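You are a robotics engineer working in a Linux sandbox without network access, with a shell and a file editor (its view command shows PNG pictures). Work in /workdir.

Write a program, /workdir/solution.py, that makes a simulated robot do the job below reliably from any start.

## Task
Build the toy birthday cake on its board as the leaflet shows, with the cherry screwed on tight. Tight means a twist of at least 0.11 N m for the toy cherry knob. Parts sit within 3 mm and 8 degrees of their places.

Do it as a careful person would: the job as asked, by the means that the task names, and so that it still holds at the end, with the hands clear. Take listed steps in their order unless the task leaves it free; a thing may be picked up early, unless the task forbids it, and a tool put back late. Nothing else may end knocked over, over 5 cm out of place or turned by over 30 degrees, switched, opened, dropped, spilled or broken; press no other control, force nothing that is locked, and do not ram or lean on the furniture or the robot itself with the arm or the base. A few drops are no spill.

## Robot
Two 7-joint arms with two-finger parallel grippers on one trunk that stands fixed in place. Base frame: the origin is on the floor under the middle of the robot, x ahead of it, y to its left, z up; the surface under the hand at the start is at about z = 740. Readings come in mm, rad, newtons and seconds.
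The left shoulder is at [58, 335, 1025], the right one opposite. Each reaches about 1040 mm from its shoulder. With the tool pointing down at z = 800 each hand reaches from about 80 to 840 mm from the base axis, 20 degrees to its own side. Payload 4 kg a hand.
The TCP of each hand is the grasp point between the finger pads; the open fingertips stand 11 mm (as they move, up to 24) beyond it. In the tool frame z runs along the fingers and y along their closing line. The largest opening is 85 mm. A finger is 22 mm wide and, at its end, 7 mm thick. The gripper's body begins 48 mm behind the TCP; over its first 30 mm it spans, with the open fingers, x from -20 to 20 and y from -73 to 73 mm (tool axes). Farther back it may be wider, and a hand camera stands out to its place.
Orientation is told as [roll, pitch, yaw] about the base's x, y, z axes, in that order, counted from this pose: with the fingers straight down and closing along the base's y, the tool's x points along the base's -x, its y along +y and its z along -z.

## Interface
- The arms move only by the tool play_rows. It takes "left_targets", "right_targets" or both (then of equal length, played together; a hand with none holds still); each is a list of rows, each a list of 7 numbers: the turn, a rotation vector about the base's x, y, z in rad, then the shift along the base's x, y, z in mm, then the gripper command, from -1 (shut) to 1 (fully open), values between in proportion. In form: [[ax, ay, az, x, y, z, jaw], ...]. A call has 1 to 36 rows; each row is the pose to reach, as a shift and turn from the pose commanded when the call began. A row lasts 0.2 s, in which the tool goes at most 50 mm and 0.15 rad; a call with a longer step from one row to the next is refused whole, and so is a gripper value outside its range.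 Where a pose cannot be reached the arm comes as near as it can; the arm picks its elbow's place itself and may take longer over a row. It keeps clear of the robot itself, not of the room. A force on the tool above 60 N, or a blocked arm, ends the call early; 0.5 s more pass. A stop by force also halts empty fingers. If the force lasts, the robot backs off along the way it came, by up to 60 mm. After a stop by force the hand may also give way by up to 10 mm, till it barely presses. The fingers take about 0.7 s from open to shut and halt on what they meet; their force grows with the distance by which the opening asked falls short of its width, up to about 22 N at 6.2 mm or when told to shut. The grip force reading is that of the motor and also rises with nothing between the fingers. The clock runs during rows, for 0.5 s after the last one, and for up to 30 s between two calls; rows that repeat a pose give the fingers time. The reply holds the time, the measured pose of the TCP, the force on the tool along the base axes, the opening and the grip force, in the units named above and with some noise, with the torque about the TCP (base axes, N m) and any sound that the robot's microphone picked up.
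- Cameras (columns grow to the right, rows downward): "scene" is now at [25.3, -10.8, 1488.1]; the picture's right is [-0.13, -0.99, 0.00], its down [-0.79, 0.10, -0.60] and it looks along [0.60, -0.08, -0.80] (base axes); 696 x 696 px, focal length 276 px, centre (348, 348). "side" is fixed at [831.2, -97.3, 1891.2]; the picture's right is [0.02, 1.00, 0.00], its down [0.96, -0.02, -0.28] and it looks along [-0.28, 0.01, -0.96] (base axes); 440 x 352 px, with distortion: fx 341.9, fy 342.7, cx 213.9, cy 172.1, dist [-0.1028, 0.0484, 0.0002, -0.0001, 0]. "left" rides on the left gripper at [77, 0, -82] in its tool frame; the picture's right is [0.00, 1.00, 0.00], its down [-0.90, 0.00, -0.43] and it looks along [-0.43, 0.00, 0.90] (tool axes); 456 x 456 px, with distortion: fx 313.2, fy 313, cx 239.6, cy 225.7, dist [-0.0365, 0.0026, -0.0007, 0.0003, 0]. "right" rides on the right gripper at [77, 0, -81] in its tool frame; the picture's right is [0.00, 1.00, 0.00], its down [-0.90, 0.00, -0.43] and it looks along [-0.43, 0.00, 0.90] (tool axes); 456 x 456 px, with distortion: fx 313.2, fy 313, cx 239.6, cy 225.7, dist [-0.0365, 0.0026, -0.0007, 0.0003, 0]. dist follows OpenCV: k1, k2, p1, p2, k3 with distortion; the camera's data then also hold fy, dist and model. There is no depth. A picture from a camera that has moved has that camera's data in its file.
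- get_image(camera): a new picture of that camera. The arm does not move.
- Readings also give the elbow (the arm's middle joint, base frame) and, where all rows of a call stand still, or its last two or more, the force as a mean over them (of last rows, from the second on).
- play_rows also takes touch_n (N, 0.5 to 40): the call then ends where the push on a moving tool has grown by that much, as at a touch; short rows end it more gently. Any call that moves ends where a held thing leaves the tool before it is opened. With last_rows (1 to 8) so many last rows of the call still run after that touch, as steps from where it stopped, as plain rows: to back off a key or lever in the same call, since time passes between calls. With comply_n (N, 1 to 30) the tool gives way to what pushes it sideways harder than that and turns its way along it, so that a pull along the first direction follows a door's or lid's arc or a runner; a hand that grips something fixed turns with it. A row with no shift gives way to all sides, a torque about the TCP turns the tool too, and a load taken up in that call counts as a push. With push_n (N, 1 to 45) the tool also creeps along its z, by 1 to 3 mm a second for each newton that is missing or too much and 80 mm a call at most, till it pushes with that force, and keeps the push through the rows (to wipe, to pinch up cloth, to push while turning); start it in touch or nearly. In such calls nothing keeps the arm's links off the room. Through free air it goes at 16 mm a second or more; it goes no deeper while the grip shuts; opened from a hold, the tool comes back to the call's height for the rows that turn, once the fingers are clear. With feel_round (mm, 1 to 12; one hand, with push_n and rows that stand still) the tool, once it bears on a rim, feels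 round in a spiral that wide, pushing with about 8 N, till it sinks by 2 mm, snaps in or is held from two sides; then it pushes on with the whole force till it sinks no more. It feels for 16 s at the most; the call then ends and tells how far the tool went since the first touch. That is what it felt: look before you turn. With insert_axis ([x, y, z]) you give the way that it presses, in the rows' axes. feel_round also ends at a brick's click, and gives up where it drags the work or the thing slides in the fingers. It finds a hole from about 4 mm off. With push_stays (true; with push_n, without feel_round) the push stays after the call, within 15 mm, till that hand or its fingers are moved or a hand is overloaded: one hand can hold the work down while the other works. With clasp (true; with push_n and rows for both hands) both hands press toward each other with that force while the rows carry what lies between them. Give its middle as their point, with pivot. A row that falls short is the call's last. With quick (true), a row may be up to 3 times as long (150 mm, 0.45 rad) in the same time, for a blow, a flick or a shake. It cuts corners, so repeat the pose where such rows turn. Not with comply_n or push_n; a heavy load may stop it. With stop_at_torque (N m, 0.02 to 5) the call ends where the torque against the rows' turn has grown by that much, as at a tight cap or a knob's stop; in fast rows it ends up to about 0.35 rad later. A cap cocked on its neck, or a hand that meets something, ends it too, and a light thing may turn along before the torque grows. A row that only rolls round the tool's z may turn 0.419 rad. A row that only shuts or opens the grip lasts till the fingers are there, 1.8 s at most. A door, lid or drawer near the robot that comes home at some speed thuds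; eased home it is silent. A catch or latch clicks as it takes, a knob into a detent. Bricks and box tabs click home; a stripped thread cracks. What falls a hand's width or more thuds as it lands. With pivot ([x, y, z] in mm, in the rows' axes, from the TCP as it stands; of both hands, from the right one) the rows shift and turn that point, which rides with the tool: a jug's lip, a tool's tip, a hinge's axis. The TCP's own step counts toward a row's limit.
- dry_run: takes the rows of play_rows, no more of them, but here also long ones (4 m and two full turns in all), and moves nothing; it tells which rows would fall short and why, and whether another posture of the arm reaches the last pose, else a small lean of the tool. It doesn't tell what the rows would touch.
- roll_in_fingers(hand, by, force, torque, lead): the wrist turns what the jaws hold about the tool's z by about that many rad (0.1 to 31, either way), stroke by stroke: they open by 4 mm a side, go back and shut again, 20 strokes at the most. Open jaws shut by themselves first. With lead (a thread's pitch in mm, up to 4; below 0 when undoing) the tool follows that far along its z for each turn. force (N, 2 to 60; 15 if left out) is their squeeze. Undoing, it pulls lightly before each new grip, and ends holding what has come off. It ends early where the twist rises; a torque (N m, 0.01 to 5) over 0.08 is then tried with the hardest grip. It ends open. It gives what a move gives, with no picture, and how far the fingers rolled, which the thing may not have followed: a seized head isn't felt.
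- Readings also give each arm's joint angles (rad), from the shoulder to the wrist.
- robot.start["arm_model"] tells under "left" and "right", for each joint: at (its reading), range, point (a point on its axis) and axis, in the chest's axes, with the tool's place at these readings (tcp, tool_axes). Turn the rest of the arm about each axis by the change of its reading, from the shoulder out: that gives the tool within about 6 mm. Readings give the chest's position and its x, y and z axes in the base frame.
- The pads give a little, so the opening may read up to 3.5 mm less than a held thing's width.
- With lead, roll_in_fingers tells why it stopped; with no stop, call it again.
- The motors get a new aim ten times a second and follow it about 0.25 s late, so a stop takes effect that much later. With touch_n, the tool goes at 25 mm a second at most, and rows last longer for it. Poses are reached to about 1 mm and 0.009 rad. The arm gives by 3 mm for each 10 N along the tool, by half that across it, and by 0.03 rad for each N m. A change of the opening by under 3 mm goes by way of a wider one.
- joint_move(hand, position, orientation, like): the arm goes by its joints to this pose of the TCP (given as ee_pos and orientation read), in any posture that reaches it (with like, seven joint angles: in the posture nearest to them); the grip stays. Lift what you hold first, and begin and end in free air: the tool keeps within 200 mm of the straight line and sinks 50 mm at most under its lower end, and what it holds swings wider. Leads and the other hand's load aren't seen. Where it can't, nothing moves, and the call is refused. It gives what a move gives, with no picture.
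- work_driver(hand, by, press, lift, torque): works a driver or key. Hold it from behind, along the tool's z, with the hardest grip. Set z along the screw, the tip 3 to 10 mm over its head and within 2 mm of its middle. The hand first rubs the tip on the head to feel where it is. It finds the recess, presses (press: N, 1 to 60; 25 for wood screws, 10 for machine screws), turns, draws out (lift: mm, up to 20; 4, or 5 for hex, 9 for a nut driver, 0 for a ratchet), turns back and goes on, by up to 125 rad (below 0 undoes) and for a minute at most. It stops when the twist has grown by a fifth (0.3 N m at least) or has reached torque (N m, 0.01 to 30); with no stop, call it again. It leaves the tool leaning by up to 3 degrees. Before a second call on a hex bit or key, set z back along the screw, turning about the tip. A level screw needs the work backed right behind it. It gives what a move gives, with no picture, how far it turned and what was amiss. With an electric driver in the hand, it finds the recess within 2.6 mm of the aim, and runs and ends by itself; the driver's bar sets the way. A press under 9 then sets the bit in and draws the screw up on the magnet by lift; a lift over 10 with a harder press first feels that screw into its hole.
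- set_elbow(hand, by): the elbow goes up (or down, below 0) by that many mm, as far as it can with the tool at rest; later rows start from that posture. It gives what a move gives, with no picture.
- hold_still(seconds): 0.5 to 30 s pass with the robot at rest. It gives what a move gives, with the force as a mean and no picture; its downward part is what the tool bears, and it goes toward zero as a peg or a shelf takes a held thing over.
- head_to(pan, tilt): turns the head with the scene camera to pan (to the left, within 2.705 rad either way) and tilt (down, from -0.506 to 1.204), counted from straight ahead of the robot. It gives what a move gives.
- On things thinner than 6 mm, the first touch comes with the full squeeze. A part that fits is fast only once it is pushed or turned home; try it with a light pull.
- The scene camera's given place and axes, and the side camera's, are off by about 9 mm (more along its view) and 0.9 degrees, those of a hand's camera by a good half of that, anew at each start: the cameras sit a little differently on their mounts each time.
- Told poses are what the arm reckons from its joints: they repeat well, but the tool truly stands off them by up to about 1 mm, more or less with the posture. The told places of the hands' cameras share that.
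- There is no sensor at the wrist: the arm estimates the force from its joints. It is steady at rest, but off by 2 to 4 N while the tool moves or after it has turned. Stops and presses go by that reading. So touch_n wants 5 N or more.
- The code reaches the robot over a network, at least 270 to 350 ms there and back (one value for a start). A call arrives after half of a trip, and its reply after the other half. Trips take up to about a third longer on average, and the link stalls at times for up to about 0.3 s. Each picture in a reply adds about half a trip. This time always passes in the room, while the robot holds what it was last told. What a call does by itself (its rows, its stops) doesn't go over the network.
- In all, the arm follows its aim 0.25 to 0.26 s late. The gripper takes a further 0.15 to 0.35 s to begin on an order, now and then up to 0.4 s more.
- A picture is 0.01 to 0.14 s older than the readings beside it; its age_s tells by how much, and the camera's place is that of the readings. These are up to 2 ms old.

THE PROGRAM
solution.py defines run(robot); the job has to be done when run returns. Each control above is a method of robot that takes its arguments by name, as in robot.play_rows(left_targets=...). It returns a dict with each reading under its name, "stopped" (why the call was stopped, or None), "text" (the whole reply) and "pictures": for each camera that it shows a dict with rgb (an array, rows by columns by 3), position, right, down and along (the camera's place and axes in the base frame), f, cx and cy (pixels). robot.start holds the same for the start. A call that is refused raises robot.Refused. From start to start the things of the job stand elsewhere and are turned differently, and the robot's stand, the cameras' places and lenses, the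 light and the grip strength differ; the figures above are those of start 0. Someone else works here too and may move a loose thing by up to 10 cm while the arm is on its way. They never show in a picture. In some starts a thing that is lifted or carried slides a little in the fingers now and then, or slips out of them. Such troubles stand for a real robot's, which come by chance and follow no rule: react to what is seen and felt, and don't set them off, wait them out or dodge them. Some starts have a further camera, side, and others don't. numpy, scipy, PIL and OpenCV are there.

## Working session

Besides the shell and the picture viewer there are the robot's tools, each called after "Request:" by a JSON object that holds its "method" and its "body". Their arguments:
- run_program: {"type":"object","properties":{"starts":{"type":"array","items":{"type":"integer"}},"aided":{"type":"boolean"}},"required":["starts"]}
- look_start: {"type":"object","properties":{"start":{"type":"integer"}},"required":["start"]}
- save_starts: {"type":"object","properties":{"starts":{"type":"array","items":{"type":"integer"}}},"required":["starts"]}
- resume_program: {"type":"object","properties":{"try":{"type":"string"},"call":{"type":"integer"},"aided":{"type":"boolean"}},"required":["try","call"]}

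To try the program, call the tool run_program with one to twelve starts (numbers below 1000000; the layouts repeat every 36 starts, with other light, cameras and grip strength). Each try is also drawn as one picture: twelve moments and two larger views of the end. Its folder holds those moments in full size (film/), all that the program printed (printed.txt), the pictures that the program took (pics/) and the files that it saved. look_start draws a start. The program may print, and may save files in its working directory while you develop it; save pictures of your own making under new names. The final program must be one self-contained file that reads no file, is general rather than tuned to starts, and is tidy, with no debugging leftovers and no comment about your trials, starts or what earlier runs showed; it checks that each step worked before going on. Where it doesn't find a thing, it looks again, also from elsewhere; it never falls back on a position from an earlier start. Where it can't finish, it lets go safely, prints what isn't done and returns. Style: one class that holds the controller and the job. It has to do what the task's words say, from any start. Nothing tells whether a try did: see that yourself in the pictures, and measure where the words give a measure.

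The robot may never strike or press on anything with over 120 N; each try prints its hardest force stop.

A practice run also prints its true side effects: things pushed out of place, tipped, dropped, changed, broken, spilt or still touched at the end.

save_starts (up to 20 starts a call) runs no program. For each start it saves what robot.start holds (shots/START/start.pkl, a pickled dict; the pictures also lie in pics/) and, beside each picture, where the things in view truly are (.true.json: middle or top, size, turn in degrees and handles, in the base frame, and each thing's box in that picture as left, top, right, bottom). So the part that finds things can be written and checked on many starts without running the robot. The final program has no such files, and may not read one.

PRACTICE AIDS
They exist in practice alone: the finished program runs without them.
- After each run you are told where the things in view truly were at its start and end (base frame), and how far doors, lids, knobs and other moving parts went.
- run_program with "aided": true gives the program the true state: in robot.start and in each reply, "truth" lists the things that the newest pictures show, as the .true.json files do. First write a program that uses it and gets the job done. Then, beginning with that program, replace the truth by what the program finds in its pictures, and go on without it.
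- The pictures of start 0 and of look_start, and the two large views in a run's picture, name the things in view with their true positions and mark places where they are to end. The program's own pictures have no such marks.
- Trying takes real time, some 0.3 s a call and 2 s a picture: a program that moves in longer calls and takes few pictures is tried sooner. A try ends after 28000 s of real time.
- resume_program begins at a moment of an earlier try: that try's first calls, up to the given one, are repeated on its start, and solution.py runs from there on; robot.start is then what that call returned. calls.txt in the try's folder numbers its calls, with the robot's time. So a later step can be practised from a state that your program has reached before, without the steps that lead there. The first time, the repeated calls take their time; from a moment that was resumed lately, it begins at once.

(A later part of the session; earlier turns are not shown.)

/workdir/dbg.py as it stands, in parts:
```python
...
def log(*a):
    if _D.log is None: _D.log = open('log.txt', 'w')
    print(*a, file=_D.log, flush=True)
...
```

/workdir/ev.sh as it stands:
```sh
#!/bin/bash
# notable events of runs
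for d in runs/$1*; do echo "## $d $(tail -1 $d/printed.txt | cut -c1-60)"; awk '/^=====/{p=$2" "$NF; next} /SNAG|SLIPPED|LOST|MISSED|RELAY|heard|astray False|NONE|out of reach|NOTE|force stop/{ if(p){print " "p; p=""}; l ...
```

Request:
{"method": "run_program", "body": {"starts": [18,20,28,29,30,31,32,33,35,13,22,34]}}

```text
start 18: the program ran to its end; ended at 1436 s after 617 calls; force stops 0; side effects: none; picture: runs/024_start18/film.png
truly, at the start (base frame, mm): chocolate toy slice middle [408.0, -15.0, 758.0], turned 108.0 degrees; pink toy slice middle [510.0, -374.0, 758.0], turned 88.0 degrees; chocolate toy slice middle [816.0, 273.0, 758.0], turned -93.0 degrees; pink toy slice middle [613.0, -287.0, 758.0], turned -170.0 degrees; chocolate toy slice middle [514.0, 75.0, 758.0], turned 104.0 degrees; pink toy slice middle [524.0, 242.0, 758.0], turned 27.0 degrees; six-sided toy cake core middle [602.0, -572.0, 793.0], turned -20.0 degrees; toy sponge disc middle [725.0, -559.0, 747.0], turned 122.0 degrees; toy jam disc middle [409.0, -390.0, 744.0], turned 17.0 degrees; toy cream disc middle [714.0, -403.0, 744.0], turned -173.0 degrees; toy sponge disc middle [777.0, -267.0, 747.0], turned 15.0 degrees; toy icing disc middle [626.0, -468.0, 746.0], turned 145.0 degrees; toy berry middle [678.0, 125.0, 761.0], turned 134.0 degrees; toy candle middle [725.0, 235.0, 783.0], turned -90.0 degrees; toy berry middle [660.0, 314.0, 761.0], turned -64.0 degrees; toy candle middle [725.0, 155.0, 783.0], turned -90.0 degrees
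truly, at the end (base frame, mm): chocolate toy slice middle [664.0, -76.0, 788.0], turned 28.0 degrees; pink toy slice middle [620.0, -49.0, 788.0], turned 88.0 degrees; chocolate toy slice middle [619.0, -152.0, 788.0], turned -93.0 degrees; pink toy slice middle [575.0, -126.0, 788.0], turned -152.0 degrees; chocolate toy slice middle [575.0, -74.0, 788.0], turned 148.0 degrees; pink toy slice middle [663.0, -127.0, 788.0], turned -32.0 degrees; six-sided toy cake core middle [619.0, -101.0, 823.0], turned 31.0 degrees; toy sponge disc middle [619.0, -101.0, 845.0], turned 171.0 degrees; toy jam disc middle [619.0, -101.0, 824.0], turned 52.0 degrees; toy cream disc middle [619.0, -101.0, 833.0], turned -142.0 degrees; toy sponge disc middle [620.0, -101.0, 813.0], turned 35.0 degrees; toy icing disc middle [619.0, -101.0, 858.0], turned -169.0 degrees; toy berry middle [619.0, -154.0, 813.0], turned -167.0 degrees; toy candle middle [573.0, -126.0, 829.0], turned -121.0 degrees; toy berry middle [574.0, -73.0, 813.0], turned -95.0 degrees; toy candle middle [665.0, -128.0, 829.0], turned -8.0 degrees
The cake is built and the cherry is tight.

start 20: the program ran to its end; ended at 1178 s after 436 calls; force stops 0; side effects: none; picture: runs/024_start20/film.png
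truly, at the start (base frame, mm): chocolate toy slice middle [548.0, 163.0, 758.0], turned 101.0 degrees; pink toy slice middle [609.0, -191.0, 758.0], turned 0.0 degrees; chocolate toy slice middle [529.0, 398.0, 758.0], turned -76.0 degrees; pink toy slice middle [440.0, -41.0, 758.0], turned 7.0 degrees; chocolate toy slice middle [429.0, 69.0, 758.0], turned -113.0 degrees; pink toy slice middle [560.0, 289.0, 758.0], turned -83.0 degrees; six-sided toy cake core middle [584.0, -422.0, 793.0], turned -9.0 degrees; toy sponge disc middle [566.0, -298.0, 747.0], turned -35.0 degrees; toy jam disc middle [766.0, -231.0, 744.0], turned -127.0 degrees; toy cream disc middle [678.0, -406.0, 744.0], turned -89.0 degrees; toy sponge disc middle [660.0, -282.0, 747.0], turned 177.0 degrees; toy icing disc middle [795.0, -369.0, 746.0], turned 69.0 degrees; toy berry middle [446.0, 226.0, 761.0], turned 94.0 degrees; toy candle middle [764.0, 357.0, 783.0], turned -88.0 degrees; toy berry middle [945.0, 237.0, 761.0], turned 6.0 degrees; toy candle middle [767.0, 277.0, 783.0], turned -88.0 degrees
truly, at the end (base frame, mm): chocolate toy slice middle [625.0, 26.0, 788.0], turned 147.0 degrees; pink toy slice middle [625.0, -26.0, 788.0], turned -153.0 degrees; chocolate toy slice middle [670.0, -51.0, 788.0], turned -94.0 degrees; pink toy slice middle [670.0, 51.0, 788.0], turned 87.0 degrees; chocolate toy slice middle [714.0, 25.0, 788.0], turned 27.0 degrees; pink toy slice middle [714.0, -26.0, 788.0], turned -33.0 degrees; six-sided toy cake core middle [670.0, 0.0, 823.0], turned 27.0 degrees; toy sponge disc middle [669.0, 0.0, 845.0], turned -13.0 degrees; toy jam disc middle [669.0, 0.0, 824.0], turned -105.0 degrees; toy cream disc middle [670.0, 0.0,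 833.0], turned -52.0 degrees; toy sponge disc middle [669.0, 0.0, 813.0], turned -144.0 degrees; toy icing disc middle [670.0, 0.0, 858.0], turned 100.0 degrees; toy berry middle [670.0, -53.0, 813.0], turned 64.0 degrees; toy candle middle [624.0, -27.0, 829.0], turned -126.0 degrees; toy berry middle [716.0, 26.0, 813.0], turned -68.0 degrees; toy candle middle [716.0, -26.0, 829.0], turned -118.0 degrees
The cake is built and the cherry is tight.

start 28: the program ran to its end; ended at 1259 s after 489 calls; force stops 0; side effects: none; picture: runs/024_start28/film.png
truly, at the start (base frame, mm): chocolate toy slice middle [387.0, 308.0, 758.0], turned 164.0 degrees; pink toy slice middle [528.0, -133.0, 758.0], turned 56.0 degrees; chocolate toy slice middle [640.0, 528.0, 758.0], turned -71.0 degrees; pink toy slice middle [705.0, -336.0, 758.0], turned -48.0 degrees; chocolate toy slice middle [609.0, 341.0, 758.0], turned 69.0 degrees; pink toy slice middle [513.0, 418.0, 758.0], turned -8.0 degrees; six-sided toy cake core middle [333.0, -137.0, 793.0], turned 29.0 degrees; toy sponge disc middle [715.0, -47.0, 747.0], turned -105.0 degrees; toy jam disc middle [548.0, -341.0, 744.0], turned 82.0 degrees; toy cream disc middle [805.0, -33.0, 744.0], turned 96.0 degrees; toy sponge disc middle [540.0, -11.0, 747.0], turned -177.0 degrees; toy icing disc middle [707.0, -147.0, 746.0], turned 57.0 degrees; toy berry middle [761.0, 311.0, 761.0], turned -142.0 degrees; toy candle middle [725.0, 485.0, 783.0], turned -90.0 degrees; toy berry middle [383.0, 384.0, 761.0], turned 70.0 degrees; toy candle middle [725.0, 405.0, 783.0], turned -90.0 degrees
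truly, at the end (base frame, mm): chocolate toy slice middle [664.0, 175.0, 788.0], turned 27.0 degrees; pink toy slice middle [664.0, 125.0, 788.0], turned -33.0 degrees; chocolate toy slice middle [576.0, 176.0, 788.0], turned 147.0 degrees; pink toy slice middle [620.0, 201.0, 788.0], turned 87.0 degrees; chocolate toy slice middle [620.0, 99.0, 788.0], turned -92.0 degrees; pink toy slice middle [576.0, 124.0, 788.0], turned -152.0 degrees; six-sided toy cake core middle [620.0, 150.0, 823.0], turned 89.0 degrees; toy sponge disc middle [620.0, 150.0, 813.0], turned -88.0 degrees; toy jam disc middle [620.0, 150.0, 824.0], turned 152.0 degrees; toy cream disc middle [620.0, 149.0, 833.0], turned 114.0 degrees; toy sponge disc middle [620.0, 149.0, 845.0], turned -158.0 degrees; toy icing disc middle [620.0, 149.0, 858.0], turned 91.0 degrees; toy berry middle [574.0, 177.0, 813.0], turned -149.0 degrees; toy candle middle [575.0, 123.0, 829.0], turned -135.0 degrees; toy berry middle [666.0, 176.0, 813.0], turned 49.0 degrees; toy candle middle [620.0, 202.0, 829.0], turned -105.0 degrees
The cake is built and the cherry is tight.

start 29: the program ran to its end; ended at 1346 s after 530 calls; force stops 0; side effects: none; picture: runs/024_start29/film.png
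truly, at the start (base frame, mm): chocolate toy slice middle [352.0, 179.0, 758.0], turned 175.0 degrees; pink toy slice middle [369.0, -194.0, 758.0], turned -126.0 degrees; chocolate toy slice middle [825.0, 142.0, 758.0], turned -138.0 degrees; pink toy slice middle [491.0, -327.0, 758.0], turned -113.0 degrees; chocolate toy slice middle [533.0, 51.0, 758.0], turned -6.0 degrees; pink toy slice middle [636.0, 239.0, 758.0], turned -78.0 degrees; six-sided toy cake core middle [570.0, -431.0, 793.0], turned 47.0 degrees; toy sponge disc middle [717.0, -481.0, 747.0], turned 77.0 degrees; toy jam disc middle [595.0, -639.0, 744.0], turned -75.0 degrees; toy cream disc middle [834.0, -490.0, 744.0], turned -121.0 degrees; toy sponge disc middle [608.0, -528.0, 747.0], turned -68.0 degrees; toy icing disc middle [697.0, -317.0, 746.0], turned 114.0 degrees; toy berry middle [661.0, 58.0, 761.0], turned -147.0 degrees; toy candle middle [719.0, 182.0, 783.0], turned -87.0 degrees; toy berry middle [441.0, -4.0, 761.0], turned -151.0 degrees; toy candle middle [722.0, 102.0, 783.0], turned -87.0 degrees
truly, at the end (base frame, mm): chocolate toy slice middle [575.0, -124.0, 788.0], turned 147.0 degrees; pink toy slice middle [664.0, -175.0, 788.0], turned -31.0 degrees; chocolate toy slice middle [620.0, -201.0, 788.0], turned -92.0 degrees; pink toy slice middle [575.0, -175.0, 788.0], turned -153.0 degrees; chocolate toy slice middle [664.0, -124.0, 788.0], turned 27.0 degrees; pink toy slice middle [620.0, -98.0, 788.0], turned 86.0 degrees; six-sided toy cake core middle [620.0, -149.0, 823.0], turned 90.0 degrees; toy sponge disc middle [620.0, -149.0, 813.0], turned 111.0 degrees; toy jam disc middle [620.0, -149.0, 824.0], turned -27.0 degrees; toy cream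 disc middle [620.0, -149.0, 833.0], turned -79.0 degrees; toy sponge disc middle [620.0, -149.0, 845.0], turned -27.0 degrees; toy icing disc middle [619.0, -149.0, 858.0], turned 132.0 degrees; toy berry middle [573.0, -123.0, 813.0], turned -162.0 degrees; toy candle middle [573.0, -176.0, 829.0], turned -119.0 degrees; toy berry middle [665.0, -123.0, 813.0], turned -165.0 degrees; toy candle middle [666.0, -175.0, 829.0], turned 18.0 degrees
The cake is built and the cherry is tight.

start 30: the program ran to its end; ended at 1255 s after 468 calls; force stops 0; side effects: none; picture: runs/024_start30/film.png
truly, at the start (base frame, mm): chocolate toy slice middle [517.0, 137.0, 758.0], turned -104.0 degrees; pink toy slice middle [726.0, -481.0, 758.0], turned -118.0 degrees; chocolate toy slice middle [532.0, 245.0, 758.0], turned 75.0 degrees; pink toy slice middle [566.0, -250.0, 758.0], turned 148.0 degrees; chocolate toy slice middle [486.0, 349.0, 758.0], turned 129.0 degrees; pink toy slice middle [645.0, 185.0, 758.0], turned -102.0 degrees; six-sided toy cake core middle [416.0, 29.0, 793.0], turned -37.0 degrees; toy sponge disc middle [409.0, -520.0, 747.0], turned 69.0 degrees; toy jam disc middle [727.0, -326.0, 744.0], turned 13.0 degrees; toy cream disc middle [728.0, -238.0, 744.0], turned 155.0 degrees; toy sponge disc middle [522.0, -516.0, 747.0], turned 117.0 degrees; toy icing disc middle [517.0, -363.0, 746.0], turned 19.0 degrees; toy berry middle [869.0, 298.0, 761.0], turned -131.0 degrees; toy candle middle [725.0, 285.0, 783.0], turned -90.0 degrees; toy berry middle [769.0, 402.0, 761.0], turned -26.0 degrees; toy candle middle [725.0, 205.0, 783.0], turned -90.0 degrees
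truly, at the end (base frame, mm): chocolate toy slice middle [575.0, -25.0, 788.0], turned 147.0 degrees; pink toy slice middle [576.0, -76.0, 788.0], turned -153.0 degrees; chocolate toy slice middle [621.0, -101.0, 788.0], turned -93.0 degrees; pink toy slice middle [620.0, 1.0, 788.0], turned 87.0 degrees; chocolate toy slice middle [665.0, -25.0, 788.0], turned 27.0 degrees; pink toy slice middle [665.0, -76.0, 788.0], turned -33.0 degrees; six-sided toy cake core middle [620.0, -50.0, 823.0], turned -31.0 degrees; toy sponge disc middle [620.0, -50.0, 813.0], turned 145.0 degrees; toy jam disc middle [620.0, -50.0, 824.0], turned 38.0 degrees; toy cream disc middle [620.0, -50.0, 833.0], turned 173.0 degrees; toy sponge disc middle [620.0, -50.0, 845.0], turned 163.0 degrees; toy icing disc middle [620.0, -50.0, 858.0], turned 51.0 degrees; toy berry middle [574.0, -24.0, 813.0], turned -151.0 degrees; toy candle middle [574.0, -77.0, 829.0], turned -120.0 degrees; toy berry middle [667.0, -24.0, 813.0], turned -53.0 degrees; toy candle middle [666.0, -77.0, 829.0], turned -120.0 degrees
The cake is built and the cherry is tight.

start 31: the program ran to its end; ended at 1164 s after 451 calls; force stops 0; side effects: none; picture: runs/024_start31/film.png
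truly, at the start (base frame, mm): chocolate toy slice middle [472.0, 16.0, 758.0], turned -83.0 degrees; pink toy slice middle [341.0, -525.0, 758.0], turned 53.0 degrees; chocolate toy slice middle [572.0, 268.0, 758.0], turned -65.0 degrees; pink toy slice middle [438.0, -291.0, 758.0], turned -21.0 degrees; chocolate toy slice middle [816.0, 176.0, 758.0], turned 137.0 degrees; pink toy slice middle [438.0, 122.0, 758.0], turned 159.0 degrees; six-sided toy cake core middle [532.0, -424.0, 793.0], turned 85.0 degrees; toy sponge disc middle [595.0, -317.0, 747.0], turned -160.0 degrees; toy jam disc middle [720.0, -327.0, 744.0], turned -124.0 degrees; toy cream disc middle [834.0, -457.0, 744.0], turned 129.0 degrees; toy sponge disc middle [752.0, -561.0, 747.0], turned -162.0 degrees; toy icing disc middle [633.0, -422.0, 746.0], turned 99.0 degrees; toy berry middle [566.0, 161.0, 761.0], turned -72.0 degrees; toy candle middle [733.0, 170.0, 783.0], turned -91.0 degrees; toy berry middle [505.0, 86.0, 761.0], turned 180.0 degrees; toy candle middle [731.0, 90.0, 783.0], turned -91.0 degrees
truly, at the end (base frame, mm): chocolate toy slice middle [620.0, -201.0, 788.0], turned -92.0 degrees; pink toy slice middle [665.0, -176.0, 788.0], turned -32.0 degrees; chocolate toy slice middle [575.0, -124.0, 788.0], turned 147.0 degrees; pink toy slice middle [620.0, -99.0, 788.0], turned 87.0 degrees; chocolate toy slice middle [664.0, -125.0, 788.0], turned 28.0 degrees; pink toy slice middle [575.0, -176.0, 788.0], turned -153.0 degrees; six-sided toy cake core middle [620.0, -150.0, 823.0], turned 89.0 degrees; toy sponge disc middle [620.0, -150.0, 845.0], turned -141.0 degrees; toy jam disc middle [620.0, -150.0, 824.0], turned -106.0 degrees; toy cream disc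 middle [620.0, -150.0, 833.0], turned 140.0 degrees; toy sponge disc middle [620.0, -149.0, 813.0], turned -124.0 degrees; toy icing disc middle [620.0, -150.0, 858.0], turned 132.0 degrees; toy berry middle [620.0, -203.0, 813.0], turned -95.0 degrees; toy candle middle [620.0, -96.0, 829.0], turned -122.0 degrees; toy berry middle [574.0, -123.0, 813.0], turned 165.0 degrees; toy candle middle [574.0, -177.0, 829.0], turned -107.0 degrees
The cake is built and the cherry is tight.

start 32: the program ran to its end; ended at 1308 s after 508 calls; force stops 0; side effects: none; picture: runs/024_start32/film.png
truly, at the start (base frame, mm): chocolate toy slice middle [470.0, 78.0, 758.0], turned 156.0 degrees; pink toy slice middle [420.0, -248.0, 758.0], turned 60.0 degrees; chocolate toy slice middle [597.0, 90.0, 758.0], turned -50.0 degrees; pink toy slice middle [573.0, -309.0, 758.0], turned -179.0 degrees; chocolate toy slice middle [410.0, -84.0, 758.0], turned -8.0 degrees; pink toy slice middle [484.0, 317.0, 758.0], turned -45.0 degrees; six-sided toy cake core middle [570.0, -528.0, 793.0], turned -100.0 degrees; toy sponge disc middle [645.0, -291.0, 747.0], turned 5.0 degrees; toy jam disc middle [762.0, -605.0, 744.0], turned 173.0 degrees; toy cream disc middle [747.0, -299.0, 744.0], turned 87.0 degrees; toy sponge disc middle [310.0, -263.0, 747.0], turned 59.0 degrees; toy icing disc middle [660.0, -474.0, 746.0], turned -125.0 degrees; toy berry middle [573.0, 234.0, 761.0], turned 35.0 degrees; toy candle middle [715.0, 214.0, 783.0], turned -93.0 degrees; toy berry middle [803.0, 156.0, 761.0], turned 37.0 degrees; toy candle middle [710.0, 134.0, 783.0], turned -93.0 degrees
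truly, at the end (base frame, mm): chocolate toy slice middle [620.0, -151.0, 788.0], turned -93.0 degrees; pink toy slice middle [575.0, -125.0, 788.0], turned -153.0 degrees; chocolate toy slice middle [575.0, -74.0, 788.0], turned 147.0 degrees; pink toy slice middle [664.0, -126.0, 788.0], turned -32.0 degrees; chocolate toy slice middle [664.0, -75.0, 788.0], turned 27.0 degrees; pink toy slice middle [620.0, -48.0, 788.0], turned 87.0 degrees; six-sided toy cake core middle [620.0, -99.0, 823.0], turned -32.0 degrees; toy sponge disc middle [620.0, -99.0, 813.0], turned 36.0 degrees; toy jam disc middle [619.0, -99.0, 824.0], turned -141.0 degrees; toy cream disc middle [619.0, -99.0, 833.0], turned 111.0 degrees; toy sponge disc middle [619.0, -99.0, 845.0], turned 91.0 degrees; toy icing disc middle [620.0, -99.0, 858.0], turned -81.0 degrees; toy berry middle [574.0, -73.0, 813.0], turned 6.0 degrees; toy candle middle [621.0, -46.0, 829.0], turned -125.0 degrees; toy berry middle [666.0, -74.0, 813.0], turned -7.0 degrees; toy candle middle [666.0, -126.0, 829.0], turned -27.0 degrees
The cake is built and the cherry is tight.

start 33: the program ran to its end; ended at 1289 s after 504 calls; force stops 0; side effects: none; picture: runs/024_start33/film.png
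truly, at the start (base frame, mm): chocolate toy slice middle [878.0, 291.0, 758.0], turned 8.0 degrees; pink toy slice middle [472.0, -346.0, 758.0], turned -111.0 degrees; chocolate toy slice middle [421.0, 52.0, 758.0], turned -36.0 degrees; pink toy slice middle [589.0, -187.0, 758.0], turned 172.0 degrees; chocolate toy slice middle [572.0, 212.0, 758.0], turned -34.0 degrees; pink toy slice middle [443.0, 241.0, 758.0], turned 143.0 degrees; six-sided toy cake core middle [580.0, -292.0, 793.0], turned -93.0 degrees; toy sponge disc middle [648.0, -519.0, 747.0], turned 15.0 degrees; toy jam disc middle [469.0, -187.0, 744.0], turned -130.0 degrees; toy cream disc middle [796.0, -322.0, 744.0], turned -172.0 degrees; toy sponge disc middle [676.0, -265.0, 747.0], turned 119.0 degrees; toy icing disc middle [570.0, -384.0, 746.0], turned -31.0 degrees; toy berry middle [648.0, 472.0, 761.0], turned -176.0 degrees; toy candle middle [775.0, 335.0, 783.0], turned -90.0 degrees; toy berry middle [814.0, 66.0, 761.0], turned 14.0 degrees; toy candle middle [775.0, 255.0, 783.0], turned -90.0 degrees
truly, at the end (base frame, mm): chocolate toy slice middle [626.0, 26.0, 788.0], turned 147.0 degrees; pink toy slice middle [626.0, -26.0, 788.0], turned -153.0 degrees; chocolate toy slice middle [670.0, -51.0, 788.0], turned -93.0 degrees; pink toy slice middle [670.0, 51.0, 788.0], turned 87.0 degrees; chocolate toy slice middle [714.0, 25.0, 788.0], turned 27.0 degrees; pink toy slice middle [714.0, -26.0, 788.0], turned -33.0 degrees; six-sided toy cake core middle [671.0, 0.0, 823.0], turned -92.0 degrees; toy sponge disc middle [670.0, 0.0, 813.0], turned 51.0 degrees; toy jam disc middle [671.0, 0.0, 824.0], turned -112.0 degrees; toy cream disc middle [671.0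, 0.0, 833.0], turned -142.0 degrees; toy sponge disc middle [671.0, 0.0, 845.0], turned 142.0 degrees; toy icing disc middle [671.0, 0.0, 858.0], turned -1.0 degrees; toy berry middle [624.0, 27.0, 813.0], turned 138.0 degrees; toy candle middle [624.0, -27.0, 829.0], turned -105.0 degrees; toy berry middle [716.0, 26.0, 813.0], turned -50.0 degrees; toy candle middle [716.0, -27.0, 829.0], turned -120.0 degrees
The cake is built and the cherry is tight.

start 35: the program ran to its end; ended at 1259 s after 496 calls; force stops 0; side effects: none; picture: runs/024_start35/film.png
truly, at the start (base frame, mm): chocolate toy slice middle [448.0, 151.0, 758.0], turned 69.0 degrees; pink toy slice middle [647.0, -318.0, 758.0], turned -93.0 degrees; chocolate toy slice middle [947.0, 331.0, 758.0], turned -180.0 degrees; pink toy slice middle [502.0, -416.0, 758.0], turned 123.0 degrees; chocolate toy slice middle [553.0, 243.0, 758.0], turned 100.0 degrees; pink toy slice middle [485.0, 56.0, 758.0], turned 56.0 degrees; six-sided toy cake core middle [729.0, -489.0, 793.0], turned -89.0 degrees; toy sponge disc middle [494.0, -213.0, 747.0], turned -37.0 degrees; toy jam disc middle [908.0, -290.0, 744.0], turned 58.0 degrees; toy cream disc middle [482.0, -323.0, 744.0], turned -79.0 degrees; toy sponge disc middle [774.0, -216.0, 747.0], turned -153.0 degrees; toy icing disc middle [648.0, -201.0, 746.0], turned 68.0 degrees; toy berry middle [726.0, 190.0, 761.0], turned 133.0 degrees; toy candle middle [776.0, 330.0, 783.0], turned -90.0 degrees; toy berry middle [633.0, 330.0, 761.0], turned 166.0 degrees; toy candle middle [776.0, 250.0, 783.0], turned -90.0 degrees
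truly, at the end (base frame, mm): chocolate toy slice middle [670.0, -51.0, 788.0], turned -93.0 degrees; pink toy slice middle [714.0, -25.0, 788.0], turned -33.0 degrees; chocolate toy slice middle [626.0, 26.0, 788.0], turned 147.0 degrees; pink toy slice middle [670.0, 51.0, 788.0], turned 87.0 degrees; chocolate toy slice middle [714.0, 25.0, 788.0], turned 27.0 degrees; pink toy slice middle [626.0, -26.0, 788.0], turned -153.0 degrees; six-sided toy cake core middle [670.0, 0.0, 823.0], turned -32.0 degrees; toy sponge disc middle [670.0, 0.0, 845.0], turned -16.0 degrees; toy jam disc middle [670.0, -1.0, 824.0], turned 95.0 degrees; toy cream disc middle [670.0, 0.0, 833.0], turned -80.0 degrees; toy sponge disc middle [671.0, 0.0, 813.0], turned -131.0 degrees; toy icing disc middle [670.0, 0.0, 858.0], turned 82.0 degrees; toy berry middle [670.0, -53.0, 813.0], turned 176.0 degrees; toy candle middle [715.0, -26.0, 829.0], turned -120.0 degrees; toy berry middle [624.0, 27.0, 813.0], turned 136.0 degrees; toy candle middle [671.0, 54.0, 829.0], turned -150.0 degrees
The cake is built and the cherry is tight.

start 13: the program ran to its end; ended at 1356 s after 501 calls; force stops 0; side effects: none; picture: runs/024_start13/film.png
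truly, at the start (base frame, mm): chocolate toy slice middle [498.0, -196.0, 758.0], turned -80.0 degrees; pink toy slice middle [630.0, -184.0, 758.0], turned -100.0 degrees; chocolate toy slice middle [643.0, 461.0, 758.0], turned -73.0 degrees; pink toy slice middle [585.0, -298.0, 758.0], turned 93.0 degrees; chocolate toy slice middle [451.0, 121.0, 758.0], turned 16.0 degrees; pink toy slice middle [643.0, 297.0, 758.0], turned 29.0 degrees; six-sided toy cake core middle [468.0, -5.0, 793.0], turned 81.0 degrees; toy sponge disc middle [756.0, -457.0, 747.0], turned -10.0 degrees; toy jam disc middle [693.0, -332.0, 744.0], turned 129.0 degrees; toy cream disc middle [903.0, -355.0, 744.0], turned 104.0 degrees; toy sponge disc middle [479.0, -364.0, 747.0], turned -69.0 degrees; toy icing disc middle [745.0, -228.0, 746.0], turned -12.0 degrees; toy berry middle [562.0, 213.0, 761.0], turned 75.0 degrees; toy candle middle [747.0, 380.0, 783.0], turned -88.0 degrees; toy berry middle [585.0, 157.0, 761.0], turned -9.0 degrees; toy candle middle [750.0, 300.0, 783.0], turned -88.0 degrees
truly, at the end (base frame, mm): chocolate toy slice middle [670.0, -51.0, 788.0], turned -92.0 degrees; pink toy slice middle [670.0, 52.0, 788.0], turned 88.0 degrees; chocolate toy slice middle [714.0, 26.0, 788.0], turned 27.0 degrees; pink toy slice middle [626.0, -25.0, 788.0], turned -152.0 degrees; chocolate toy slice middle [625.0, 26.0, 788.0], turned 148.0 degrees; pink toy slice middle [714.0, -24.0, 788.0], turned -32.0 degrees; six-sided toy cake core middle [670.0, 1.0, 823.0], turned 88.0 degrees; toy sponge disc middle [670.0, 1.0, 813.0], turned 29.0 degrees; toy jam disc middle [670.0, 1.0, 824.0], turned 161.0 degrees; toy cream disc middle [670.0, 1.0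, 833.0], turned 86.0 degrees; toy sponge disc middle [670.0, 1.0, 845.0], turned 1.0 degrees; toy icing disc middle [670.0, 1.0, 858.0], turned 13.0 degrees; toy berry middle [624.0, 28.0, 813.0], turned 60.0 degrees; toy candle middle [670.0, 54.0, 829.0], turned -118.0 degrees; toy berry middle [716.0, 27.0, 813.0], turned -10.0 degrees; toy candle middle [624.0, -26.0, 829.0], turned -118.0 degrees
The cake is built and the cherry is tight.

start 22: the program ran to its end; ended at 1694 s after 664 calls; force stops 0; side effects: none; picture: runs/024_start22/film.png
truly, at the start (base frame, mm): chocolate toy slice middle [547.0, 112.0, 758.0], turned 16.0 degrees; pink toy slice middle [329.0, -151.0, 758.0], turned 79.0 degrees; chocolate toy slice middle [655.0, 168.0, 758.0], turned -142.0 degrees; pink toy slice middle [440.0, -111.0, 758.0], turned 32.0 degrees; chocolate toy slice middle [641.0, 312.0, 758.0], turned -17.0 degrees; pink toy slice middle [437.0, 185.0, 758.0], turned -12.0 degrees; six-sided toy cake core middle [327.0, -292.0, 793.0], turned 126.0 degrees; toy sponge disc middle [721.0, -357.0, 747.0], turned 0.0 degrees; toy jam disc middle [367.0, -482.0, 744.0], turned -1.0 degrees; toy cream disc middle [659.0, -501.0, 744.0], turned -80.0 degrees; toy sponge disc middle [621.0, -315.0, 747.0], turned 110.0 degrees; toy icing disc middle [917.0, -364.0, 746.0], turned 118.0 degrees; toy berry middle [513.0, 192.0, 761.0], turned -109.0 degrees; toy candle middle [736.0, 248.0, 783.0], turned -88.0 degrees; toy berry middle [472.0, 19.0, 761.0], turned 153.0 degrees; toy candle middle [739.0, 168.0, 783.0], turned -88.0 degrees
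truly, at the end (base frame, mm): chocolate toy slice middle [620.0, -152.0, 788.0], turned -93.0 degrees; pink toy slice middle [575.0, -126.0, 788.0], turned -154.0 degrees; chocolate toy slice middle [575.0, -75.0, 788.0], turned 147.0 degrees; pink toy slice middle [620.0, -49.0, 788.0], turned 87.0 degrees; chocolate toy slice middle [664.0, -75.0, 788.0], turned 27.0 degrees; pink toy slice middle [664.0, -126.0, 788.0], turned -33.0 degrees; toy sponge disc middle [620.0, -100.0, 813.0], turned 38.0 degrees; toy jam disc middle [620.0, -101.0, 824.0], turned 68.0 degrees; toy cream disc middle [620.0, -101.0, 833.0], turned -34.0 degrees; toy sponge disc middle [620.0, -101.0, 845.0], turned 142.0 degrees; toy icing disc middle [620.0, -100.0, 858.0], turned 167.0 degrees; toy berry middle [666.0, -74.0, 813.0], turned -138.0 degrees; toy candle middle [620.0, -46.0, 829.0], turned -118.0 degrees; toy berry middle [574.0, -74.0, 813.0], turned 169.0 degrees; toy candle middle [666.0, -127.0, 829.0], turned -6.0 degrees; toy berry middle [620.0, -154.0, 813.0], turned -105.0 degrees
The cake is built and the cherry is tight.

start 34: the program ran to its end; ended at 1214 s after 471 calls; force stops 0; side effects: none; picture: runs/024_start34/film.png
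truly, at the start (base frame, mm): chocolate toy slice middle [559.0, 329.0, 758.0], turned -1.0 degrees; pink toy slice middle [410.0, 151.0, 758.0], turned -27.0 degrees; chocolate toy slice middle [541.0, 425.0, 758.0], turned 7.0 degrees; pink toy slice middle [431.0, -24.0, 758.0], turned -152.0 degrees; chocolate toy slice middle [403.0, 287.0, 758.0], turned -165.0 degrees; pink toy slice middle [522.0, 528.0, 758.0], turned -29.0 degrees; six-sided toy cake core middle [588.0, -199.0, 793.0], turned -127.0 degrees; toy sponge disc middle [589.0, -48.0, 747.0], turned 174.0 degrees; toy jam disc middle [693.0, -313.0, 744.0], turned -179.0 degrees; toy cream disc middle [472.0, -269.0, 744.0], turned 37.0 degrees; toy sponge disc middle [778.0, -227.0, 747.0], turned -38.0 degrees; toy icing disc middle [671.0, -88.0, 746.0], turned 107.0 degrees; toy berry middle [807.0, 458.0, 761.0], turned 108.0 degrees; toy candle middle [725.0, 473.0, 783.0], turned -93.0 degrees; toy berry middle [601.0, 465.0, 761.0], turned 20.0 degrees; toy candle middle [720.0, 393.0, 783.0], turned -93.0 degrees
truly, at the end (base frame, mm): chocolate toy slice middle [576.0, 176.0, 788.0], turned 147.0 degrees; pink toy slice middle [620.0, 201.0, 788.0], turned 87.0 degrees; chocolate toy slice middle [620.0, 99.0, 788.0], turned -93.0 degrees; pink toy slice middle [576.0, 124.0, 788.0], turned -153.0 degrees; chocolate toy slice middle [665.0, 176.0, 788.0], turned 27.0 degrees; pink toy slice middle [664.0, 125.0, 788.0], turned -33.0 degrees; six-sided toy cake core middle [620.0, 150.0, 823.0], turned -91.0 degrees; toy sponge disc middle [620.0, 150.0, 845.0], turned -166.0 degrees; toy jam disc middle [620.0, 150.0, 824.0], turned -129.0 degrees; toy cream disc middle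 [620.0, 150.0, 833.0], turned 80.0 degrees; toy sponge disc middle [620.0, 150.0, 813.0], turned -3.0 degrees; toy icing disc middle [620.0, 150.0, 858.0], turned 125.0 degrees; toy berry middle [621.0, 96.0, 813.0], turned 160.0 degrees; toy candle middle [666.0, 124.0, 829.0], turned -47.0 degrees; toy berry middle [574.0, 177.0, 813.0], turned -10.0 degrees; toy candle middle [621.0, 203.0, 829.0], turned -107.0 degrees
The cake is built and the cherry is tight.
```

```bash
cd /workdir; cp -r src old/src_024; ./ev.sh 024 | grep -v SLIPPED | cut -c1-135; grep -h " state " runs/024*/log.txt | awk '{print $NF}' | sort -n | tail -1
```

```text
## runs/024_start13 The cake is built and the cherry is tight.
 chocolate 129.9
  SNAG 8.9 8.9 4.8
 pink 364.3
  plan 8.5 (direct inf) ('left', 1) 0 [643.8 296.9 739.8] pick 0.5 ('RELAY', array([500. , 110. , 739.8]), 0)
 cream 569.7
  MISSED
  LOST cream disc [ 902.9 -355.5  739.9]
  NOTE review p47 0.00 [670.2   0.7 828.8] lean 0 | 0.73 [ 984.7 -362.1  739.8] lean 0 | 0.68 [ 985.3 -362.1  738.6] lean 0 | 0
 cherry 730.2
  plan 7.7 (direct inf) ('right', 0) -22 [ 847.2 -199.8  739.8] pick 0.4 ('RELAY', array([470. ,  30. , 739.8]), 0)
## runs/024_start18 The cake is built and the cherry is tight.
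 chocolate 126.6
 chocolate 180.9
 chocolate 221.0
  SNAG 9.3 4.6
 pink 309.6
  SNAG 27.9 22.6 21.5 21.1 20.7 20.6 20.7 18.2 18.7 18.2 9.5
  NOTE board 0.71 [ 619.2 -100.5  740. ] 29.0 0.35 [ 623.6 -102.8  740. ] 31.6
  SNAG 12.2 12.0 11.9 11.3 11.3 11.2 12.1 23.9 12.0 24.5 12.5
  NOTE board 0.67 [ 619.8 -100.8  739.9] 29.5 0.35 [ 624.  -102.5  740. ] 32.8
  LOST pink slice [450.4   9.5 740. ]
  NOTE review p38 0.00 [ 573.9 -125.8  769.9] lean 0 | 0.84 [448.2  11.9 776. ] lean 179 | 0
 sponge 688.6
## runs/024_start20 The cake is built and the cherry is tight.
 candle 1041.0
  SNAG 11.4 11.6
## runs/024_start22 The cake is built and the cherry is tight.
 chocolate 133.5
 chocolate 189.2
 chocolate 226.0
 pink 273.1
  MISSED
  LOST pink slice [ 441.3 -111.1  740.3]
  NOTE review p27 0.00 [618.3 -48.1 770.4] lean 0 | 0.81 [387.1 -84.3 776.5] lean 179 | 0
 pink 360.8
  LOST pink slice [ 346.1 -148.2  845.8]
  NOTE review p34 0.00 [ 573.8 -127.   770.4] lean 0 | 0.89 [ 246.8 -214.6  766.8] lean 90 | 89
  plan 16.6 (direct inf) ('left', 2) -52 [ 278.  -196.7  766.8] pick 5.8 ('RELAY', array([ 380. , -110. ,  740.4]), 0)
 pink 520.6
  SNAG 9.3 9.9 9.7 11.3
 core 589.4
  SNAG 5.0 5.4 5.3 5.1 5.1 6.1 40.6 40.6 6.0
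  NOTE board 0.69 [ 619.9 -100.4  740.2] 29.9 0.70 [ 619.9 -100.3  740. ] 29.7
 icing 876.9
 cherry 913.3
  plan 6.5 (direct inf) ('right', 0) -15 [ 837.5 -388.9  740.4] pick 0.3 ('RELAY', array([600. , 100. , 740.4]), 0)
 berry 1317.4
  plan 10.7 (direct 43.0) ('left', 0) -105 [697.9 316.3 756.4] pick 0.0 ('RELAY', array([380. ,   0. , 755.5]), 100)
  LOST berry [380.1  -0.3 755.6]
  NOTE review p81 0.02 [ 619.9 -153.8  792.2] lean 0 | 0.64 [373.8  -0.5 754.9] lean 101 | 101
  NOTE review p89 0.00 [ 619.8 -153.9  792.2] lean 0 | 0.60 [373.4  -1.2 755.3] lean 99 | 99
  NOTE review p97 0.00 [ 619.8 -153.9  792.2] lean 0 | 0.75 [373.8  -0.1 754.9] lean 100 | 100
## runs/024_start28 The cake is built and the cherry is tight.
 chocolate 133.4
  LOST chocolate slice [384.6 307.4 739.6]
  NOTE review p18 0.00 [665.7 177.6 769.5] lean 0 | 0.94 [313.6 349.1 775.5] lean 179 | 0
 pink 383.2
  SNAG 9.3 10.6 10.2
 cherry 689.2
  plan 6.0 (direct inf) ('right', 0) 0 [ 704.7 -242.5  739.5] pick 0.0 ('RELAY', array([410. , -90. , 739.5]), 0)
 berry 1001.4
## runs/024_start29 The cake is built and the cherry is tight.
 chocolate 223.2
  SNAG 8.5
 pink 310.7
  SNAG 6.9 6.8 6.7 6.7 6.7 17.1 17.2 16.8 17.2
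  NOTE board 0.67 [ 620.4 -149.4  740.3] 30.3 0.35 [ 624.3 -151.   740.4] 33.0
 pink 445.3
  SNAG 9.9
 cream 606.6
  LOST cream disc [ 834.7 -489.6  790.2]
  NOTE review p48 0.00 [ 620.5 -149.2  829.3] lean 0 | 0.83 [ 834.3 -492.1  740.5] lean 0 | 0
 berry 1126.5
  SNAG 11.0 13.9
 candle 1275.2
  SNAG 10.4 12.8
## runs/024_start30 The cake is built and the cherry is tight.
 chocolate 233.7
  SNAG 9.4 9.3 9.5
 pink 377.0
  SNAG 10.1
 berry 940.9
  SNAG 12.3
 candle 1156.8
  SNAG 12.0 12.5
## runs/024_start31 The cake is built and the cherry is tight.
 chocolate 128.6
 pink 303.8
 berry 932.2
  SNAG 12.3 14.1
## runs/024_start32 The cake is built and the cherry is tight.
 berry 924.6
  SNAG 13.7 13.2 14.2 14.2 13.5 13.1 14.3
  NOTE board 0.66 [620.3 -99.2 739.9] 29.6 0.66 [620.4 -99.2 739.9] 29.4
  SNAG 13.2 12.8 13.6 13.7 13.2 7.0
## runs/024_start33 The cake is built and the cherry is tight.
 chocolate 183.5
  plan 10.5 (direct inf) ('left', 3) -22 [878.6 291.5 739.6] pick 2.1 ('RELAY', array([ 380. , -110. ,  739.7]), 0)
 pink 366.8
  plan 7.6 (direct inf) ('left', 0) 0 [440.9 241.3 739.7] pick 0.0 ('RELAY', array([390. ,  80. , 739.7]), 0)
 jam 517.4
  SNAG 42.0
 berry 975.0
  SNAG 9.8 11.5 10.0 11.1
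 candle 1148.3
  SNAG 11.1 11.1 11.3
 candle 1204.2
  SNAG 10.4
## runs/024_start34 The cake is built and the cherry is tight.
 chocolate 196.3
  LOST chocolate slice [574.6 176.1 769.6]
  NOTE review p23 0.96 [574.6 176.  769.6] lean 0 | 0
 icing 610.6
  LOST icing disc [666.  -84.4 902.2]
  NOTE review p54 0.26 [620.8 148.5 851.6] lean 0 | 0.84 [669.2 -81.6 739.5] lean 0 | 0
## runs/024_start35 The cake is built and the cherry is tight.
 chocolate 179.0
  plan 12.6 (direct inf) ('left', 3) -38 [944.6 330.4 739.6] pick 3.6 ('RELAY', array([ 380. , -120. ,  739.6]), 0)
 berry 938.9
  SNAG 10.8 11.9 11.8 12.1
 berry 1053.6
  SNAG 16.5 16.9 16.3 17.0 16.2 16.9 5.6
303
```

View /workdir/runs/024_start22/film.png

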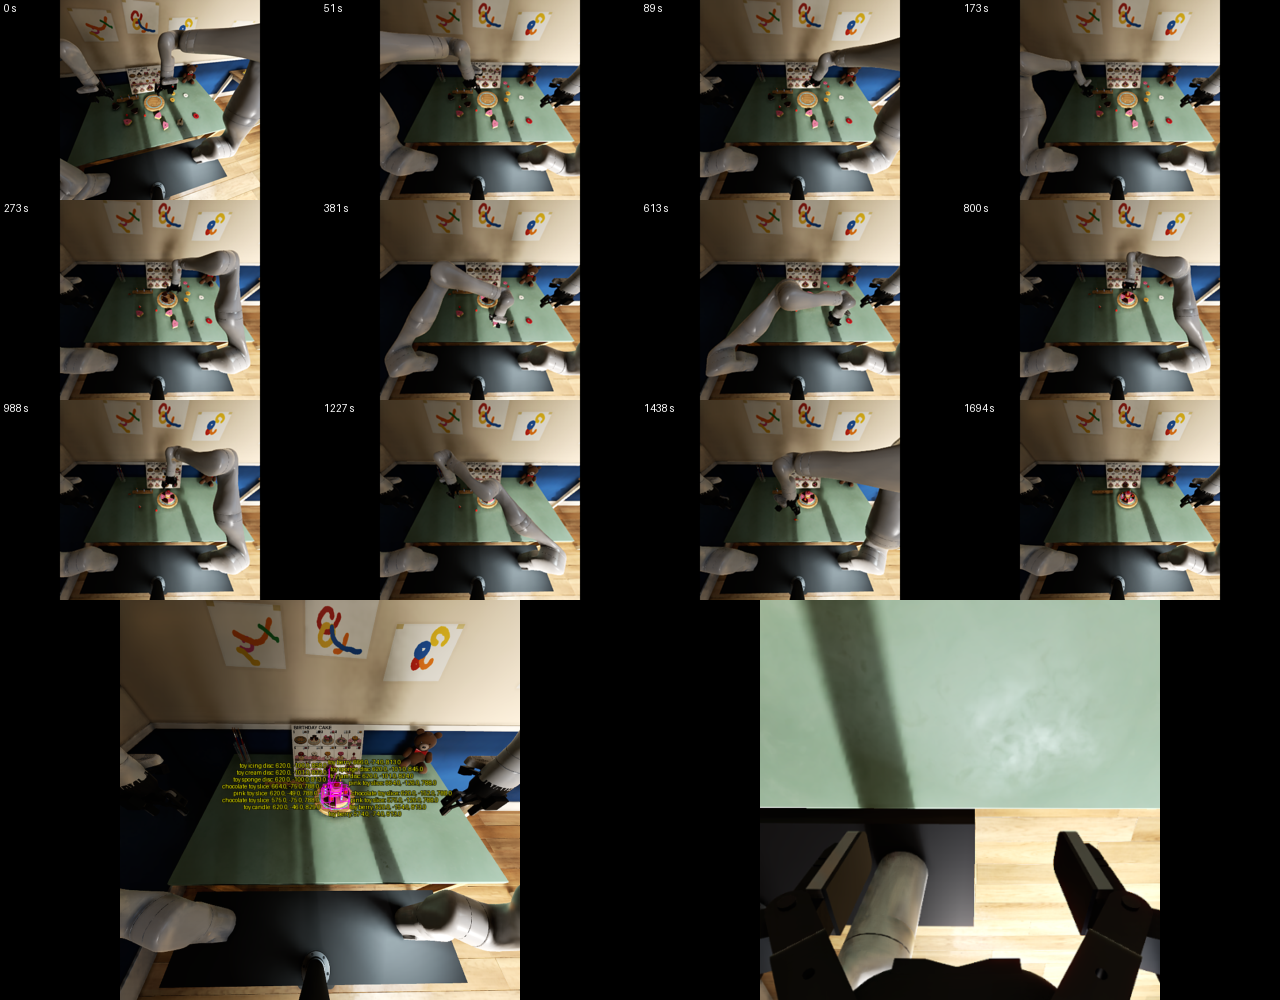

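```bash
cd /workdir && cat > seg.sh <<'EOF'
#!/bin/bash
# seg.sh RUN CLOCK : log of one part
awk -v c="$2" '/^=====/{on=($NF==c)} on' runs/$1/log.txt | grep -v "pic p\| state " | sed 's/  */ /g; s/>> stopped: //; s/ Tz [-0-9.]*//' | cut -c1-${3:-150}
EOF
chmod +x seg.sh; ./seg.sh 024_start18 309.6 | grep -v "^ \. .* f [0-9.]*$" | head -48; cat m.py
```

```text
===== pink slice 309.6
 plan 0.5 (direct 0.5) ('right', 0) 0 [ 611.5 -287.2 740.2] pick 0.0 
 confirm p29 sup 0.93 bel 0.93 seen 1.00 [-0.4 -0.9 0.1]
 . 321.6 r 11 [ 612.6 -287.9 775.5] e [-0.2 0.2 -0.4] F [-0.1 -1.7 0.5] gap 64.3 f 0.0 8
 setting 0.5
 hold p30 0.80 [ 0.3 -0.1 -0.3] 0.3 0.81 [ 0.7 -0.2 -0.9] 0.3 
 board p30 sup 0.57 seen 0.53 [-0.3 -0.4 0.1] sup 0.56 seen 0.54 [-1.4 -0.1 -0.3]
 . 334.1 r 13 [ 575.4 -127.1 806.3] e [ 0.4 0.1 34.1] F [ 0.8 0.9 -1.7] gap 49.9 f 21.3 7 >> stopped in row 5 (right hand): the force on the tool chan
 . 337.6 r 12 [ 575.4 -127.1 806.3] e [-0.3 1.7 26.9] F [ 0.5 -0.2 0.9] gap 49.9 f 22.0 12 >> stopped in row 7 (right hand): the force on the tool cha
 left 27.9 SNAG [0. 0.]
 . 341.9 r 11 [ 574.8 -126. 806.3] e [ 0. -1.2 26. ] F [-1.1 -0.1 0.5] gap 49.9 f 21.5 7 >> stopped in row 5 (right hand): the force on the tool chang
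 . 345.1 r 9 [ 574.8 -126. 806.3] e [ 0.1 -0.5 21.6] F [ 1.3 1.1 -3.2] gap 49.9 f 21.6 12 >> stopped in row 6 (right hand): the force on the tool chan
 left 22.6 SNAG [1.3 0. ]
 . 349.4 r 9 [ 574.1 -124.9 806.3] e [-0.1 -0.6 20.7] F [-0.8 1. 0.8] gap 49.9 f 21.6 7 >> stopped in row 5 (right hand): the force on the tool change
 . 352.4 r 7 [ 574.1 -124.9 806.3] e [ 0.2 -0.8 20.5] F [0.1 0.5 0.3] gap 49.9 f 21.4 12 >> stopped in row 4 (right hand): the force on the tool chang
 left 21.5 SNAG [2.6 0. ]
 . 356.5 r 9 [ 573.5 -123.7 806.3] e [ 0.1 -1.4 20.4] F [-1.4 -1.5 1.5] gap 49.9 f 22.0 7 >> stopped in row 4 (right hand): the force on the tool chan
 . 359.4 r 7 [ 573.5 -123.7 806.3] e [-0.3 -1.3 20.1] F [-0.7 -3. 1.7] gap 49.9 f 21.8 12 >> stopped in row 4 (right hand): the force on the tool chan
 left 21.1 SNAG [3.9 0. ]
 . 363.6 r 9 [ 573. -125.5 806.3] e [ 0.5 0.4 20.3] F [-1.3 -1.9 1.2] gap 49.9 f 21.8 7 >> stopped in row 5 (right hand): the force on the tool change
 . 366.5 r 7 [ 573. -125.5 806.3] e [-0.4 0.4 19.7] F [ 1.1 -1.3 2.5] gap 49.9 f 21.5 12 >> stopped in row 4 (right hand): the force on the tool chang
 left 20.7 SNAG [2.6 1.3]
 . 370.8 r 8 [ 572.3 -124.4 806.3] e [ 0.3 -0.5 19.8] F [-0.4 -1.4 0.9] gap 49.9 f 21.8 7 >> stopped in row 4 (right hand): the force on the tool chan
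 . 373.8 r 7 [ 572.3 -124.4 806.3] e [ 0.2 -0.5 19.6] F [-0.3 -1.8 1. ] gap 49.9 f 21.6 12 >> stopped in row 4 (right hand): the force on the tool cha
 left 20.6 SNAG [3.9 1.3]
 . 377.9 r 8 [ 573.6 -126.6 806.3] e [ 0.4 1.5 20.1] F [-0.4 -0.5 -1.2] gap 49.9 f 21.7 7 >> stopped in row 4 (right hand): the force on the tool chan
 . 381.0 r 7 [ 573.6 -126.6 806.3] e [-0. 1.4 19.7] F [-1.5 -1.4 3. ] gap 49.9 f 21.9 12 >> stopped in row 5 (right hand): the force on the tool chang
 left 20.7 SNAG [1.3 1.3]
 . 385.1 r 8 [ 571.9 -126.2 806.3] e [-0.3 0.4 18.6] F [-2.9 0.6 1.8] gap 49.9 f 21.9 7 >> stopped in row 4 (right hand): the force on the tool change
 . 388.3 r 7 [ 571.9 -126.2 806.3] e [-0.5 -0.2 17.2] F [ 1.1 -0.9 -2.2] gap 50.4 f 22.0 12 >> stopped in row 5 (right hand): the force on the tool ch
 left 18.2 SNAG [2.6 2.6]
 . 392.3 r 8 [ 571.2 -125.1 806.3] e [ 1. -1. 17.9] F [-2.4 0.1 3.1] gap 50.4 f 21.5 7 >> stopped in row 4 (right hand): the force on the tool changed
 . 395.3 r 6 [ 571.2 -125.1 806.3] e [ 0.9 -0.9 17.7] F [1.3 0.1 0.7] gap 50.4 f 21.5 12 >> stopped in row 4 (right hand): the force on the tool chang
 left 18.7 SNAG [3.9 2.6]
 . 399.6 r 8 [ 572.5 -127.3 806.3] e [-0.2 1.3 17.6] F [ 0.4 -0.1 2.7] gap 50.4 f 22.2 7 >> stopped in row 4 (right hand): the force on the tool chang
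 . 402.6 r 6 [ 572.5 -127.3 806.3] e [-0.3 1.2 17.2] F [-1.4 0.6 0.5] gap 50.4 f 21.8 12 >> stopped in row 4 (right hand): the force on the tool chang
 left 18.2 SNAG [1.3 2.6]
 . 407.1 r 8 [ 570.7 -126.8 806.3] e [-0.6 -1.6 13. ] F [0.8 0. 0.2] gap 50.4 f 21.6 7 >> stopped in row 6 (right hand): the force on the tool changed
 . 410.4 r 5 [ 570.7 -126.8 806.3] e [-0.5 -1.1 8.5] F [-4.9 -1.3 0.3] gap 49.9 f 21.7 12 >> stopped in row 5 (right hand): the force on the tool chan
 left 9.5 SNAG [2.6 3.9]
 NOTE board 0.71 [ 619.2 -100.5 740. ] 29.0 0.35 [ 623.6 -102.8 740. ] 31.6
 setting 0.9
 hold p33 0.31 [ 0.2 0.1 -0.1] 0.0 0.78 [3.1 0.2 7.3] 27.9 SLIPPED
 board p33 sup 0.59 seen 0.52 [-0.1 -0.1 -0.3] sup 0.59 seen 0.52 [-0.1 -0.1 -0.3]
 setting 43.5
 hold p34 0.77 [-0. 0.1 0. ] -0.3 0.77 [0. 0.1 0. ] -0.4 
 board p34 sup 0.53 seen 0.42 [-0.3 -0.1 -0.2] sup 0.53 seen 0.42 [-0.9 0. -0.4]
 . 443.4 r 13 [ 577.1 -130.5 796.5] e [-0.8 0.7 12.1] F [-3.1 0.8 -0.8] gap 49.9 f 21.5 7 >> stopped in row 12 (right hand): the force on the tool cha
import sys,cv2,numpy as np,os,glob
run=sys.argv[1]; cols=int(sys.argv[2]); size=int(sys.argv[3]); d=glob.glob(f'/workdir/runs/{run}*')[0]
fs=[f for f in sorted(glob.glob(d+'/pics/*.png'),key=lambda f:int(f.split('/')[-1].split('_')[0])) if '/000_' not in f and 'scene' not in f]
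n=open(d+'/log.txt').read().count(' pic p'); fs=fs[-n:]
ims=[]
for k in sys.argv[4:]:
    raw=k.endswith('r'); k=k.strip('r')
    f=f'{d}/p{k}.jpg'; im=cv2.imread(f if os.path.exists(f) and not raw else fs[int(k)-1]); im=cv2.resize(im,(size,size),interpolation=cv2.INTER_AREA)
    cv2.putText(im,k,(5,22),0,.8,(255,255,0),2); ims.append(im)
while len(ims)%cols: ims.append(ims[0]*0)
cv2.imwrite('/workdir/v/a.png',np.vstack([np.hstack(ims[i:i+cols]) for i in range(0,len(ims),cols)]))
```

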